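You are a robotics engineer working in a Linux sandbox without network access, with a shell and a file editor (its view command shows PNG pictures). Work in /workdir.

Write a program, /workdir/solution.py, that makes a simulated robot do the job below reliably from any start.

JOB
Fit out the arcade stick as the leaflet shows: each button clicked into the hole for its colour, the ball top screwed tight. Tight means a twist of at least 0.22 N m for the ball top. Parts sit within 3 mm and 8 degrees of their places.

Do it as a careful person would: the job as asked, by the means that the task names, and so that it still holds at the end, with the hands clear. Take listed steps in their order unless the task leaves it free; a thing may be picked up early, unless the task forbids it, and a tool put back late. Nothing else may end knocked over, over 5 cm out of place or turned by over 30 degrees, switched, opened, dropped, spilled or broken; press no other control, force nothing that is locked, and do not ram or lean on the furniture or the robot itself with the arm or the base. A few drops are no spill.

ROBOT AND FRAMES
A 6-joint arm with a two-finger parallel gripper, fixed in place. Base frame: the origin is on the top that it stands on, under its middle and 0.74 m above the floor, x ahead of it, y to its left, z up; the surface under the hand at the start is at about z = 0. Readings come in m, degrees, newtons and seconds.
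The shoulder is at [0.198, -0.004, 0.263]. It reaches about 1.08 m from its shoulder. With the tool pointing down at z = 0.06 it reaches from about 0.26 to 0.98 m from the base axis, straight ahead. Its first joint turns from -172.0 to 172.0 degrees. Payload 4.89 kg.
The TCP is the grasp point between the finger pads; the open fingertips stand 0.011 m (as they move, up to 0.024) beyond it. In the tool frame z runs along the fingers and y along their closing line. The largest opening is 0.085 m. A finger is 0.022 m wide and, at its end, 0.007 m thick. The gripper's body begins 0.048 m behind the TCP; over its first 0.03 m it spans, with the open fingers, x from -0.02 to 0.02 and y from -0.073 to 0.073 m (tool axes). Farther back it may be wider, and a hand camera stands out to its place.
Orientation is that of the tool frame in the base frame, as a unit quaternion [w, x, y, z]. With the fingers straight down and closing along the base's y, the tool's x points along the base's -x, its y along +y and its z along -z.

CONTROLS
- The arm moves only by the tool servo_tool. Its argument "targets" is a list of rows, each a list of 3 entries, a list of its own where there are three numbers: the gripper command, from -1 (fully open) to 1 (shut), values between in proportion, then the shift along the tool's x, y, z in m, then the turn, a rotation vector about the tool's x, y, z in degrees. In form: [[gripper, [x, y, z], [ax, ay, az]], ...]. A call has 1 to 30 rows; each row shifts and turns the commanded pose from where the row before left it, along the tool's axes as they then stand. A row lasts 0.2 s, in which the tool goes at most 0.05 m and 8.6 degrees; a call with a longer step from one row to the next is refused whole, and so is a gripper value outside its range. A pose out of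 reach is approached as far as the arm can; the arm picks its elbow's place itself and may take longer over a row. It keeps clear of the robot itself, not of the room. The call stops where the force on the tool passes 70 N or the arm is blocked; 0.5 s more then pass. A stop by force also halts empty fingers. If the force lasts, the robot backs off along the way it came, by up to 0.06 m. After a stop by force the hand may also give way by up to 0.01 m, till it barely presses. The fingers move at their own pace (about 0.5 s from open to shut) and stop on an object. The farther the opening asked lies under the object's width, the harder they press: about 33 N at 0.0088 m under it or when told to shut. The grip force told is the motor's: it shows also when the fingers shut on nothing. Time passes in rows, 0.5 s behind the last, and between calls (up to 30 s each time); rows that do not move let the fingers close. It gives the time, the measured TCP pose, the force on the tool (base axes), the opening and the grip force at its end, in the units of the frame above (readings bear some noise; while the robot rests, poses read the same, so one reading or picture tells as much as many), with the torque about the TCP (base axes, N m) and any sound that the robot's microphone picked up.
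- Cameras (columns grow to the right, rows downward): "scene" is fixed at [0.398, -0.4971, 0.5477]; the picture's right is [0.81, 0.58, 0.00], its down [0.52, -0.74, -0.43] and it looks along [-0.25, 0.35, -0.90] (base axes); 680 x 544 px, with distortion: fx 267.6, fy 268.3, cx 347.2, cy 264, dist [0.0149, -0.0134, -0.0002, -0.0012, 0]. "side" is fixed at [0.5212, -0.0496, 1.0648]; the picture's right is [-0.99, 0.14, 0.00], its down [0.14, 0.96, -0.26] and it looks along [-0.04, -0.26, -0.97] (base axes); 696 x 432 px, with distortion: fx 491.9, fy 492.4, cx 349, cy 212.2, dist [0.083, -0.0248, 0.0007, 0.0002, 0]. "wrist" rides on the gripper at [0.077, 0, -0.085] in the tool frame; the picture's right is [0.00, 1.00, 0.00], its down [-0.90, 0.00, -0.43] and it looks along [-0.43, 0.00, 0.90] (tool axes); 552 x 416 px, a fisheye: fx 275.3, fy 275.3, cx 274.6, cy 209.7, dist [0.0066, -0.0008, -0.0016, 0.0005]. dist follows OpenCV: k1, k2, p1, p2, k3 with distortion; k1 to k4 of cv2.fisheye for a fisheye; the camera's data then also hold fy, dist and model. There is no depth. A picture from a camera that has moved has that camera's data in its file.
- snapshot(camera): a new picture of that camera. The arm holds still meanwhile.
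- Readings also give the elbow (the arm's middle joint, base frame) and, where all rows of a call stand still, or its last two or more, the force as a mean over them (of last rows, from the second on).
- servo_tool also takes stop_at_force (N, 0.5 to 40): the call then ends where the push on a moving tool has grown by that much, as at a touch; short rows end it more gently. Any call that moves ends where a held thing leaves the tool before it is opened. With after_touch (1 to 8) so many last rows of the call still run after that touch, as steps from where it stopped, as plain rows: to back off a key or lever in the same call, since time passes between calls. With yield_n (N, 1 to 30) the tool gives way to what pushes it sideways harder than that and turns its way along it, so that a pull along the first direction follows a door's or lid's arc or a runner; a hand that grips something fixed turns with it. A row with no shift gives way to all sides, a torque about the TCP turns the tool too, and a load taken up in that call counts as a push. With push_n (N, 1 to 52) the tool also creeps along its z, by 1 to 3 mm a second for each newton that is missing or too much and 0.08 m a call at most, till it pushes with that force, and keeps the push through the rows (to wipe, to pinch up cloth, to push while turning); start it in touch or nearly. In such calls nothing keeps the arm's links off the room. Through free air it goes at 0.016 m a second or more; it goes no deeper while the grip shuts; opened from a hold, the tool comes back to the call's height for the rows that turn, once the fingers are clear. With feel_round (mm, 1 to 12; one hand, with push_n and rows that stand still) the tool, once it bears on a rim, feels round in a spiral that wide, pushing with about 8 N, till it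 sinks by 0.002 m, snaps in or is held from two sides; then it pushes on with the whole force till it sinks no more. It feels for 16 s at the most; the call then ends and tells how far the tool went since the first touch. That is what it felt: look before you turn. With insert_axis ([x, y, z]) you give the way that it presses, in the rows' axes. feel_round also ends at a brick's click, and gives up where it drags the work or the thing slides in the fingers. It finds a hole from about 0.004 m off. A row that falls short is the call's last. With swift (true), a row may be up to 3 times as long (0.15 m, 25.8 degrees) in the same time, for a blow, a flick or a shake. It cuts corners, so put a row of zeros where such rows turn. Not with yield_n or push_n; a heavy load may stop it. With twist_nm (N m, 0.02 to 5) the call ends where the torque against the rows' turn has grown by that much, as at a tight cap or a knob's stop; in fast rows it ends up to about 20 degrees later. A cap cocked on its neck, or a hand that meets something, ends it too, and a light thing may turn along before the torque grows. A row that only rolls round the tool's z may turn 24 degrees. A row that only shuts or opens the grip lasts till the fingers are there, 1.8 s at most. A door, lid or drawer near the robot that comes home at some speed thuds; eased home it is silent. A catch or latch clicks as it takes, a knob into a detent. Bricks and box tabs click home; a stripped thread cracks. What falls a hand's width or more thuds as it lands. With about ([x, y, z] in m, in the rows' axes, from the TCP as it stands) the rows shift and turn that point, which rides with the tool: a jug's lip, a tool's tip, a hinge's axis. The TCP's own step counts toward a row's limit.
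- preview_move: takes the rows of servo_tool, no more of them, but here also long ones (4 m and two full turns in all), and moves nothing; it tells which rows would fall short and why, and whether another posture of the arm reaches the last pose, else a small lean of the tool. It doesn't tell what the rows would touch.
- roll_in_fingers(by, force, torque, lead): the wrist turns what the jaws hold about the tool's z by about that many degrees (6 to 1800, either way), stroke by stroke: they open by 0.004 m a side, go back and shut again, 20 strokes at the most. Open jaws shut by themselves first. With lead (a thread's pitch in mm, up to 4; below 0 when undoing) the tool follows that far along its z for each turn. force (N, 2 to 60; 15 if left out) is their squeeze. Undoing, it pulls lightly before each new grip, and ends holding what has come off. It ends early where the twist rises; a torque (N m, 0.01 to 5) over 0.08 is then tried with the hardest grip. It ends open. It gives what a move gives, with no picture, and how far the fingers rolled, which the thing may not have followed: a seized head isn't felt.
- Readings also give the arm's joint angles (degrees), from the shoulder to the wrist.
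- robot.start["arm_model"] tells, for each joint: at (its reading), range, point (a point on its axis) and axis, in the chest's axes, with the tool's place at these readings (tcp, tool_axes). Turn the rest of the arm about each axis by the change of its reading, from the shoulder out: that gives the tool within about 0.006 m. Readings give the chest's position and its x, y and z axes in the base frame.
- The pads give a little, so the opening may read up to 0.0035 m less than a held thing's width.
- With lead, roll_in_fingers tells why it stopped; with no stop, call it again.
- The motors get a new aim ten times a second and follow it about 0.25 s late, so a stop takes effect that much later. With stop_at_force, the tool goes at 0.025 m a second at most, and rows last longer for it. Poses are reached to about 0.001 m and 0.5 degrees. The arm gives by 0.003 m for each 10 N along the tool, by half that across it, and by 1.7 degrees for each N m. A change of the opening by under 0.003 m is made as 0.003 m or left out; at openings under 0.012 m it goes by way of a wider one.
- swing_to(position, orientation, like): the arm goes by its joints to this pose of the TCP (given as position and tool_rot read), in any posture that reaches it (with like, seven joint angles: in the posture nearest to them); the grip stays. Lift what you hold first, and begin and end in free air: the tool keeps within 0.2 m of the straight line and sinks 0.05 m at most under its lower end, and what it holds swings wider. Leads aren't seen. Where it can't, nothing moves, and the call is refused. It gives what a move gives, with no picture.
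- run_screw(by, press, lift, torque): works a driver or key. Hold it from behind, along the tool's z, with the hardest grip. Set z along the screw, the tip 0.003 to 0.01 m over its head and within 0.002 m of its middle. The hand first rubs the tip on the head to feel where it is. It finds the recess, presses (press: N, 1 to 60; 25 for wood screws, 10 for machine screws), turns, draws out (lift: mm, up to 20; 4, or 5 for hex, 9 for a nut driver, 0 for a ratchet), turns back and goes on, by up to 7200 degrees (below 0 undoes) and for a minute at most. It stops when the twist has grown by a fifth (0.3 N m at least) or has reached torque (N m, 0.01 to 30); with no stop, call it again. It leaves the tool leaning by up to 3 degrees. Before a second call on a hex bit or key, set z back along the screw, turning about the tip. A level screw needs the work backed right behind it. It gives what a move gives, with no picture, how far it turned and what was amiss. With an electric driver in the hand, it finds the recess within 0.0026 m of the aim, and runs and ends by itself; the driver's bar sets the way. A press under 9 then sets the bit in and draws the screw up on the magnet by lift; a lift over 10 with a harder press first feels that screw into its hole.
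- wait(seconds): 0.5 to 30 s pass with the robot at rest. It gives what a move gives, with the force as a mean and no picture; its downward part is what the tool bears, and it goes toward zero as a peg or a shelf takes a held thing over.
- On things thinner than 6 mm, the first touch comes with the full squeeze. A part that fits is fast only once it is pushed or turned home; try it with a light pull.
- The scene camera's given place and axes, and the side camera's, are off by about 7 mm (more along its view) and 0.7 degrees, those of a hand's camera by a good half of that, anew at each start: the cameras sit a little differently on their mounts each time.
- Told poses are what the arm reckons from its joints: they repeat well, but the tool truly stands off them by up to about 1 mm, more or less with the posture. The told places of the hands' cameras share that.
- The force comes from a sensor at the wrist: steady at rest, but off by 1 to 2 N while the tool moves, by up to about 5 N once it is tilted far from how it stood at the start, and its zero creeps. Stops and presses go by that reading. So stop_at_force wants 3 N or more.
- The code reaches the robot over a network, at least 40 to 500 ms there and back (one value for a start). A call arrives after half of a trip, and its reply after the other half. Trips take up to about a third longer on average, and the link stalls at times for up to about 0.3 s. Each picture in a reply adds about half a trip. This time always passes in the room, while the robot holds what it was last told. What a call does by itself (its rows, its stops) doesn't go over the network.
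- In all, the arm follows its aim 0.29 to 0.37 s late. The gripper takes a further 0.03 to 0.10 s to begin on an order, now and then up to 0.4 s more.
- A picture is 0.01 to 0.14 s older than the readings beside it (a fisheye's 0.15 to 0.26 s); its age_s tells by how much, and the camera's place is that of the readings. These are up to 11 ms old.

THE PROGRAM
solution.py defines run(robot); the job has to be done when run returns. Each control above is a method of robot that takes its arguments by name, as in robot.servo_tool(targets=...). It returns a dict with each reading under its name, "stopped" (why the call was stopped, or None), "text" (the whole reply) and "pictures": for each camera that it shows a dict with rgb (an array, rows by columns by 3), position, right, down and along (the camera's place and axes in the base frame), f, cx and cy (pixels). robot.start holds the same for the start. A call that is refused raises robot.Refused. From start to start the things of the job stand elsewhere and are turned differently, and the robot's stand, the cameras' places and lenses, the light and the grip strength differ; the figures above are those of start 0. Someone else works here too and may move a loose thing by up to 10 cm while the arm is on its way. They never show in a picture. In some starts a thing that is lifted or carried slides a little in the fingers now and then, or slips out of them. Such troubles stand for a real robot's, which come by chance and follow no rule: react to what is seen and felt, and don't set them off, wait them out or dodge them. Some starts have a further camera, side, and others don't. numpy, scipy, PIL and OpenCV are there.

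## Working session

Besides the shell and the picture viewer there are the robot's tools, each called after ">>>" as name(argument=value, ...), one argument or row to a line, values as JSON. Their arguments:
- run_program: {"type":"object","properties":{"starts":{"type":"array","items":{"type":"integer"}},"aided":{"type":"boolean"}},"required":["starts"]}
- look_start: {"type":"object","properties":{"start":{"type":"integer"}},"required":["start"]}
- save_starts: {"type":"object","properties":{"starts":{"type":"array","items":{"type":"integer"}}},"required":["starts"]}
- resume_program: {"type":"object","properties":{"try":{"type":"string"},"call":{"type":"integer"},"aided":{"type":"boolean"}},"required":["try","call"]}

Start 0 reads:
time_s: 0.0
position: [0.1799, -0.4771, 0.365]
tool_rot: [0.0, 0.0, 1.0, -0.001]
force: [0.0, 0.0, 0.0]
torque: [0.0, 0.0, 0.0]
opening: 0.0851
grip_force: 0.1
joint angles: [-91.7, -1.4, 0.0, 103.3, 102.0, 90.0, -91.7]
elbow: [0.067, 0.0102, 0.6881]
chest position: [0.0002, -0.0, 0.2631]
chest axes: [[1.0, 0.0, 0.0], [0.0, 1.0, 0.0], [0.0, 0.0, 1.0]]
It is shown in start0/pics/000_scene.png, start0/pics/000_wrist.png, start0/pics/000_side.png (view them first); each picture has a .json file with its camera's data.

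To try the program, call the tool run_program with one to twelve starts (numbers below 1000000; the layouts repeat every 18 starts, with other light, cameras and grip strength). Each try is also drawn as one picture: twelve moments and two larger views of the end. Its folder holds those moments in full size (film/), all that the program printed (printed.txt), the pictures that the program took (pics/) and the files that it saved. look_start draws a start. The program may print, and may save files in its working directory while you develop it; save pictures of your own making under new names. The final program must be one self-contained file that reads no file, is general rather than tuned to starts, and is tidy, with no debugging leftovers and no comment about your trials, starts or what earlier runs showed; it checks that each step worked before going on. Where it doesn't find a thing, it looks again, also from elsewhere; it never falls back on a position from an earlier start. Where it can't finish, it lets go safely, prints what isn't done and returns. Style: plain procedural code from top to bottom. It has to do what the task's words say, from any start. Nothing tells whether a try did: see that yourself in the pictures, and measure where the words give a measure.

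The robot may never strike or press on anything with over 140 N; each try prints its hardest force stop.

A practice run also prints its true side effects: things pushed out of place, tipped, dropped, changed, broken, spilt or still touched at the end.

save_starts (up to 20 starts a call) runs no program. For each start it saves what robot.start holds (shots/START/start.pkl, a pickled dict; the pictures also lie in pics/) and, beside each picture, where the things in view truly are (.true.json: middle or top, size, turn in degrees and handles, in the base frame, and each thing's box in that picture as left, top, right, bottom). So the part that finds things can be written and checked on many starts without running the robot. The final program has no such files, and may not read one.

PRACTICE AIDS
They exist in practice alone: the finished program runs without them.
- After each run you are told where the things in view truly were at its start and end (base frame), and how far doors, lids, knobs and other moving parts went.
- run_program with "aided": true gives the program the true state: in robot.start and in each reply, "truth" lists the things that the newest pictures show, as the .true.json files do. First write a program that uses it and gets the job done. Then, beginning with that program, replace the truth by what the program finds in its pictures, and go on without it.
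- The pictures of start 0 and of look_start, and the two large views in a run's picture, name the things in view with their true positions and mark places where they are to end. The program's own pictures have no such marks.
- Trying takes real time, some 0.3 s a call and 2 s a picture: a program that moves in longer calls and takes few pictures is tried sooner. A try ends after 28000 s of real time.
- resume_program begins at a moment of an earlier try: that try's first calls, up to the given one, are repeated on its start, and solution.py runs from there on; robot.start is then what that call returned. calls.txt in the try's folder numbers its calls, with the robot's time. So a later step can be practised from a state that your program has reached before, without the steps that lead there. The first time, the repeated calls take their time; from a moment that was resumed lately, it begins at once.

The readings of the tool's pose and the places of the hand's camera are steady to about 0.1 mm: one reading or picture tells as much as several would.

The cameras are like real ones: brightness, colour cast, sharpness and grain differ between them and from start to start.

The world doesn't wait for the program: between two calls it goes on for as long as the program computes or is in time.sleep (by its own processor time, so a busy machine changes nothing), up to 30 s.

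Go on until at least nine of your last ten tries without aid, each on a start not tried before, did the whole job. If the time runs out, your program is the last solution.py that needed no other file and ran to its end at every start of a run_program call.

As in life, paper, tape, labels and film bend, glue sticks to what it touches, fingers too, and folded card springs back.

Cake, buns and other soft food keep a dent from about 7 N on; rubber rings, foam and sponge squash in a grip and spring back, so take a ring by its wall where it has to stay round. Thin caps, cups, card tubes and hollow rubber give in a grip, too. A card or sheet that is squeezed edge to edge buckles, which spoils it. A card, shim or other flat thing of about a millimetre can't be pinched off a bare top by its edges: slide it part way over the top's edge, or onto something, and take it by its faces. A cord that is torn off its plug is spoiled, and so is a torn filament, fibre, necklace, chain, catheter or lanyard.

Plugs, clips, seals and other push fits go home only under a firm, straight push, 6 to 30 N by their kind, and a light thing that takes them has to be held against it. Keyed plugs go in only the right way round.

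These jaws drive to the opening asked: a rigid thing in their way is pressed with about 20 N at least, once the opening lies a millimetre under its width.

```bash
cd /workdir; ls -laR . | head -50; for f in start0/pics/*.json; do echo $f; cat $f; echo; done; nproc; free -g; python3 -c "import cv2, scipy, numpy; print(cv2.__version__, scipy.__version__, numpy.__version__)"
```

```text
.:
total 16
drwxr-xr-x  4 agent agent 4096 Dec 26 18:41 .
drwxr-xr-x 22 root  root  4096 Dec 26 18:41 ..
drwxr-xr-x  2 agent agent 4096 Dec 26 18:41 pics
drwxr-xr-x  3 agent agent 4096 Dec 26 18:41 start0

./pics:
total 8
drwxr-xr-x 2 agent agent 4096 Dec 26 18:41 .
drwxr-xr-x 4 agent agent 4096 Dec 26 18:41 ..

./start0:
total 12
drwxr-xr-x 3 agent agent 4096 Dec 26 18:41 .
drwxr-xr-x 4 agent agent 4096 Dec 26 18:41 ..
drwxr-xr-x 2 agent agent 4096 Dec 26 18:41 pics

./start0/pics:
total 1168
drwxr-xr-x 2 agent agent   4096 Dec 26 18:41 .
drwxr-xr-x 3 agent agent   4096 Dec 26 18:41 ..
-rw-r--r-- 1 agent agent    276 Jan  1  1970 000_scene.json
-rw-r--r-- 1 agent agent 489317 Jan  1  1970 000_scene.png
-rw-r--r-- 1 agent agent    276 Jan  1  1970 000_side.json
-rw-r--r-- 1 agent agent 401201 Jan  1  1970 000_side.png
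-rw-r--r-- 1 agent agent    272 Jan  1  1970 000_wrist.json
-rw-r--r-- 1 agent agent 280445 Jan  1  1970 000_wrist.png
start0/pics/000_scene.json
{"position": [0.398, -0.4971, 0.5477], "right": [0.815, 0.5795, 0.0], "down": [0.5231, -0.7357, -0.4301], "along": [-0.2493, 0.3506, -0.9028], "f": 267.6, "cx": 347.2, "cy": 264.0, "fy": 268.3, "dist": [0.0149, -0.0134, -0.0002, -0.0012, 0], "model": "radial", "age_s": 0.084}
start0/pics/000_side.json
{"position": [0.5212, -0.0496, 1.0648], "right": [-0.9896, 0.1437, 0.0], "down": [0.1388, 0.9558, -0.2593], "along": [-0.0373, -0.2566, -0.9658], "f": 491.9, "cx": 349.0, "cy": 212.2, "fy": 492.4, "dist": [0.083, -0.0248, 0.0007, 0.0002, 0], "model": "radial", "age_s": 0.107}
start0/pics/000_wrist.json
{"position": [0.1026, -0.4767, 0.4495], "right": [-0.0006, 1.0, -0.0003], "down": [0.9028, 0.0007, 0.4302], "along": [0.4302, -0.0, -0.9028], "f": 275.3, "cx": 274.6, "cy": 209.7, "fy": 275.3, "dist": [0.0066, -0.0008, -0.0016, 0.0005], "model": "fisheye", "age_s": 0.176}
2
               total        used        free      shared  buff/cache   available
Mem:               3           0           3           0           0           3
Swap:              0           0           0
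4.12.0 1.16.1 2.3.5
```

View /workdir/start0/pics/000_scene.png

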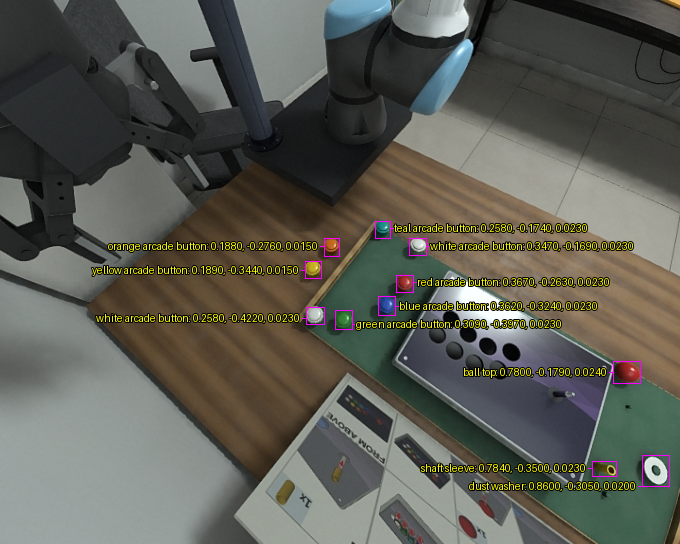

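View /workdir/start0/pics/000_wrist.png

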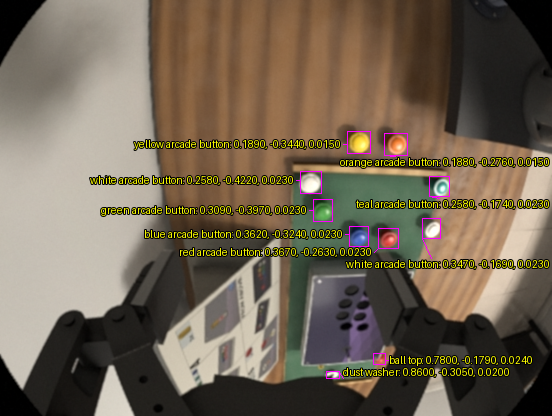

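View /workdir/start0/pics/000_side.png

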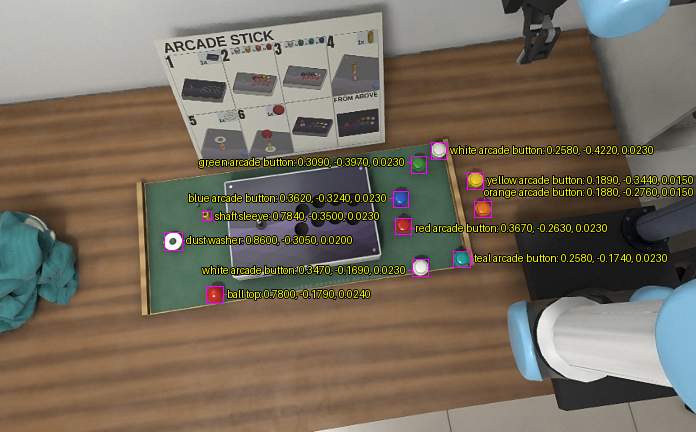

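>>> save_starts(
  starts=[0,1,2,3,4,5,6,7,8,9,10,11,12,13,14,15,16,17],
)

```text
shots/0: start.pkl, pics/000_scene.true.json, pics/000_wrist.true.json, pics/000_side.true.json
shots/1: start.pkl, pics/000_scene.true.json, pics/000_wrist.true.json, pics/000_side.true.json
shots/2: start.pkl, pics/000_scene.true.json, pics/000_wrist.true.json, pics/000_side.true.json
shots/3: start.pkl, pics/000_scene.true.json, pics/000_wrist.true.json, pics/000_side.true.json
shots/4: start.pkl, pics/000_scene.true.json, pics/000_wrist.true.json, pics/000_side.true.json
shots/5: start.pkl, pics/000_scene.true.json, pics/000_wrist.true.json, pics/000_side.true.json
shots/6: start.pkl, pics/000_scene.true.json, pics/000_wrist.true.json, pics/000_side.true.json
shots/7: start.pkl, pics/000_scene.true.json, pics/000_wrist.true.json, pics/000_side.true.json
shots/8: start.pkl, pics/000_scene.true.json, pics/000_wrist.true.json, pics/000_side.true.json
shots/9: start.pkl, pics/000_scene.true.json, pics/000_wrist.true.json, pics/000_side.true.json
shots/10: start.pkl, pics/000_scene.true.json, pics/000_wrist.true.json, pics/000_side.true.json
shots/11: start.pkl, pics/000_scene.true.json, pics/000_wrist.true.json, pics/000_side.true.json
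shots/12: start.pkl, pics/000_scene.true.json, pics/000_wrist.true.json, pics/000_side.true.json
shots/13: start.pkl, pics/000_scene.true.json, pics/000_wrist.true.json, pics/000_side.true.json
shots/14: start.pkl, pics/000_scene.true.json, pics/000_wrist.true.json, pics/000_side.true.json
shots/15: start.pkl, pics/000_scene.true.json, pics/000_wrist.true.json, pics/000_side.true.json
shots/16: start.pkl, pics/000_scene.true.json, pics/000_wrist.true.json, pics/000_side.true.json
shots/17: start.pkl, pics/000_scene.true.json, pics/000_wrist.true.json, pics/000_side.true.json
```

```bash
cd /workdir; ls -la shots/0 shots/0/pics; cat shots/0/pics/000_scene.true.json; echo; python3 -c "
import pickle
d=pickle.load(open('shots/0/start.pkl','rb'))
for k,v in d.items():
    if k=='pictures':
        for c,p in v.items(): print(c,{a:(b if a!='rgb' else b.shape) for a,b in p.items()})
    else: print(k,v)
"
```

```text
shots/0:
total 2656
drwxr-xr-x  3 agent agent    4096 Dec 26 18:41 .
drwxr-xr-x 20 agent agent    4096 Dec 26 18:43 ..
drwxr-xr-x  2 agent agent    4096 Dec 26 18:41 pics
-rw-r--r--  1 agent agent 2704035 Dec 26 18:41 start.pkl

shots/0/pics:
total 1164
drwxr-xr-x 2 agent agent   4096 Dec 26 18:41 .
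drwxr-xr-x 3 agent agent   4096 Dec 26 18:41 ..
-rw-r--r-- 1 agent agent    276 Jan  1  1970 000_scene.json
-rw-r--r-- 1 agent agent 488302 Jan  1  1970 000_scene.png
-rw-r--r-- 1 agent agent   1992 Jan  1  1970 000_scene.true.json
-rw-r--r-- 1 agent agent    276 Jan  1  1970 000_side.json
-rw-r--r-- 1 agent agent 397394 Jan  1  1970 000_side.png
-rw-r--r-- 1 agent agent   1992 Jan  1  1970 000_side.true.json
-rw-r--r-- 1 agent agent    272 Jan  1  1970 000_wrist.json
-rw-r--r-- 1 agent agent 265704 Jan  1  1970 000_wrist.png
-rw-r--r-- 1 agent agent   1963 Jan  1  1970 000_wrist.true.json
{"time_s": 0.0, "things": [{"name": "shaft sleeve", "centre": [0.784, -0.35, 0.023], "size": [0.014, 0.014, 0.029], "yaw": -80.0, "tilt": 0, "foot_top_z": [0.008, 0.037], "box": [592, 461, 616, 476]}, {"name": "dust washer", "centre": [0.86, -0.305, 0.02], "size": [0.038, 0.036, 0.002], "yaw": -180.0, "tilt": 0, "foot_top_z": [0.019, 0.021], "box": [642, 455, 669, 486]}, {"name": "red arcade button", "centre": [0.367, -0.263, 0.023], "size": [0.033, 0.033, 0.031], "yaw": 165.0, "tilt": 0, "foot_top_z": [0.008, 0.039], "box": [396, 275, 413, 292]}, {"name": "orange arcade button", "centre": [0.188, -0.276, 0.015], "size": [0.033, 0.033, 0.031], "yaw": 91.0, "tilt": 0, "foot_top_z": [0.0, 0.031], "box": [324, 238, 339, 256]}, {"name": "yellow arcade button", "centre": [0.189, -0.344, 0.015], "size": [0.033, 0.033, 0.031], "yaw": -66.0, "tilt": 0, "foot_top_z": [0.0, 0.031], "box": [305, 261, 321, 278]}, {"name": "white arcade button", "centre": [0.258, -0.422, 0.023], "size": [0.033, 0.033, 0.031], "yaw": -165.0, "tilt": 0, "foot_top_z": [0.008, 0.039], "box": [306, 307, 324, 324]}, {"name": "blue arcade button", "centre": [0.362, -0.324, 0.023], "size": [0.033, 0.033, 0.031], "yaw": -87.0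, "tilt": 0, "foot_top_z": [0.008, 0.039], "box": [378, 296, 395, 315]}, {"name": "teal arcade button", "centre": [0.258, -0.174, 0.023], "size": [0.033, 0.033, 0.031], "yaw": -69.0, "tilt": 0, "foot_top_z": [0.008, 0.039], "box": [375, 221, 390, 238]}, {"name": "green arcade button", "centre": [0.309, -0.397, 0.023], "size": [0.033, 0.033, 0.031], "yaw": 82.0, "tilt": 0, "foot_top_z": [0.008, 0.039], "box": [335, 310, 352, 329]}, {"name": "white arcade button", "centre": [0.347, -0.169, 0.023], "size": [0.033, 0.033, 0.031], "yaw": 85.0, "tilt": 0, "foot_top_z": [0.008, 0.039], "box": [409, 238, 426, 255]}, {"name": "ball top", "centre": [0.78, -0.179, 0.024], "size": [0.035, 0.035, 0.032], "yaw": -178.0, "tilt": 0, "foot_top_z": [0.008, 0.04], "box": [613, 361, 640, 383]}]}
stopped None
text time_s: 0.0
position: [0.1799, -0.4771, 0.365]
tool_rot: [0.0, 0.0, 1.0, -0.001]
force: [0.0, 0.0, 0.0]
torque: [0.0, 0.0, 0.0]
opening: 0.0851
grip_force: 0.1
joint angles: [-91.7, -1.4, 0.0, 103.3, 102.0, 90.0, -91.7]
elbow: [0.067, 0.0102, 0.6881]
chest position: [0.0002, -0.0, 0.2631]
chest axes: [[1.0, 0.0, 0.0], [0.0, 1.0, 0.0], [0.0, 0.0, 1.0]]
time_s 0.0
position [0.1799, -0.4771, 0.365]
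tool_rot [0.0, 0.0, 1.0, -0.001]
force [0.0, 0.0, 0.0]
torque [0.0, 0.0, 0.0]
opening 0.0851
grip_force 0.1
joint angles [-91.7, -1.4, 0.0, 103.3, 102.0, 90.0, -91.7]
elbow [0.067, 0.0102, 0.6881]
chest position [0.0002, -0.0, 0.2631]
chest axes [[1.0, 0.0, 0.0], [0.0, 1.0, 0.0], [0.0, 0.0, 1.0]]
scene {'position': array([ 0.398 , -0.4971,  0.5477]), 'right': array([0.815 , 0.5795, 0.    ]), 'down': array([ 0.5231, -0.7357, -0.4301]), 'along': array([-0.2493,  0.3506, -0.9028]), 'f': 267.6, 'cx': 347.2, 'cy': 264.0, 'fy': 268.3, 'dist': array([ 0.0149, -0.0134, -0.0002, -0.0012,  0.    ]), 'model': 'radial', 'age_s': 0.084, 'rgb': (544, 680, 3)}
wrist {'position': array([ 0.1026, -0.4767,  0.4495]), 'right': array([-6.e-04,  1.e+00, -3.e-04]), 'down': array([9.028e-01, 7.000e-04, 4.302e-01]), 'along': array([ 0.4302, -0.    , -0.9028]), 'f': 275.3, 'cx': 274.6, 'cy': 209.7, 'fy': 275.3, 'dist': array([ 0.0066, -0.0008, -0.0016,  0.0005]), 'model': 'fisheye', 'age_s': 0.176, 'rgb': (416, 552, 3)}
side {'position': array([ 0.5212, -0.0496,  1.0648]), 'right': array([-0.9896,  0.1437,  0.    ]), 'down': array([ 0.1388,  0.9558, -0.2593]), 'along': array([-0.0373, -0.2566, -0.9658]), 'f': 491.9, 'cx': 349.0, 'cy': 212.2, 'fy': 492.4, 'dist': array([ 0.083 , -0.0248,  0.0007,  0.0002,  0.    ]), 'model': 'radial', 'age_s': 0.107, 'rgb': (432, 696, 3)}
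arm_model {'at': [-91.7, -1.4, 0.0, 103.34, 102.02, 90.0, -91.71], 'range': [[-170.0, 170.0], [-95.0, 112.0], [0.0, 0.0], [2.0, 164.0], [-66.0, 273.0], [-170.0, 170.0], [-175.0, 175.0]], 'point': [[0.06, 0.0, 0.0], [0.1979, -0.0041, 0.0], [0.1979, -0.0041, 0.0], [0.0673, 0.0102, 0.4249], [0.0559, -0.3732, 0.3438], [0.1829, -0.377, 0.3438], [0.1799, -0.477, 0.2439]], 'axis': [[0.0, 0.0, 1.0], [0.9996, -0.0297, 0.0], [0.0, 0.0, 0.0], [0.9996, -0.0297, 0.0], [-0.9996, 0.0297, 0.0], [0.0297, 0.9996, -0.0013], [0.0, -0.0013, -1.0]], 'slides': [False, False, False, False, False, False, False], 'tcp': [0.1799, -0.4772, 0.1019], 'tool_axes': [[-1.0, -0.0002, 0.0], [-0.0002, 1.0, -0.0013], [0.0, -0.0013, -1.0]]}
```

```bash
cd /workdir; mkdir -p dev; cat > dev/mont.py <<'E'
import cv2,sys,numpy as np
def mont(files,cols,out,w=None):
    ims=[cv2.imread(f) if isinstance(f,str) else f for f in files]
    H=max(i.shape[0] for i in ims);W=max(i.shape[1] for i in ims)
    rows=(len(ims)+cols-1)//cols
    M=np.zeros((rows*H,cols*W,3),np.uint8)
    for k,i in enumerate(ims):
        M[k//cols*H:k//cols*H+i.shape[0],k%cols*W:k%cols*W+i.shape[1]]=i
    if w: M=cv2.resize(M,(w,int(M.shape[0]*w/M.shape[1])),interpolation=cv2.INTER_AREA)
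    cv2.imwrite(out,M)
if __name__=='__main__':
    mont(sys.argv[3:],int(sys.argv[2]),sys.argv[1])
E
python3 dev/mont.py dev/m1.png 3 shots/{0..5}/pics/000_scene.png
python3 dev/mont.py dev/m2.png 3 shots/{6..11}/pics/000_scene.png
python3 dev/mont.py dev/m3.png 3 shots/{12..17}/pics/000_scene.png
python3 -c "
import cv2
i=cv2.imread('shots/0/pics/000_side.png')
cv2.imwrite('dev/a.png',cv2.resize(i[0:330,130:510],None,fx=4,fy=4,interpolation=cv2.INTER_CUBIC))"
```

```text
(no output)
```

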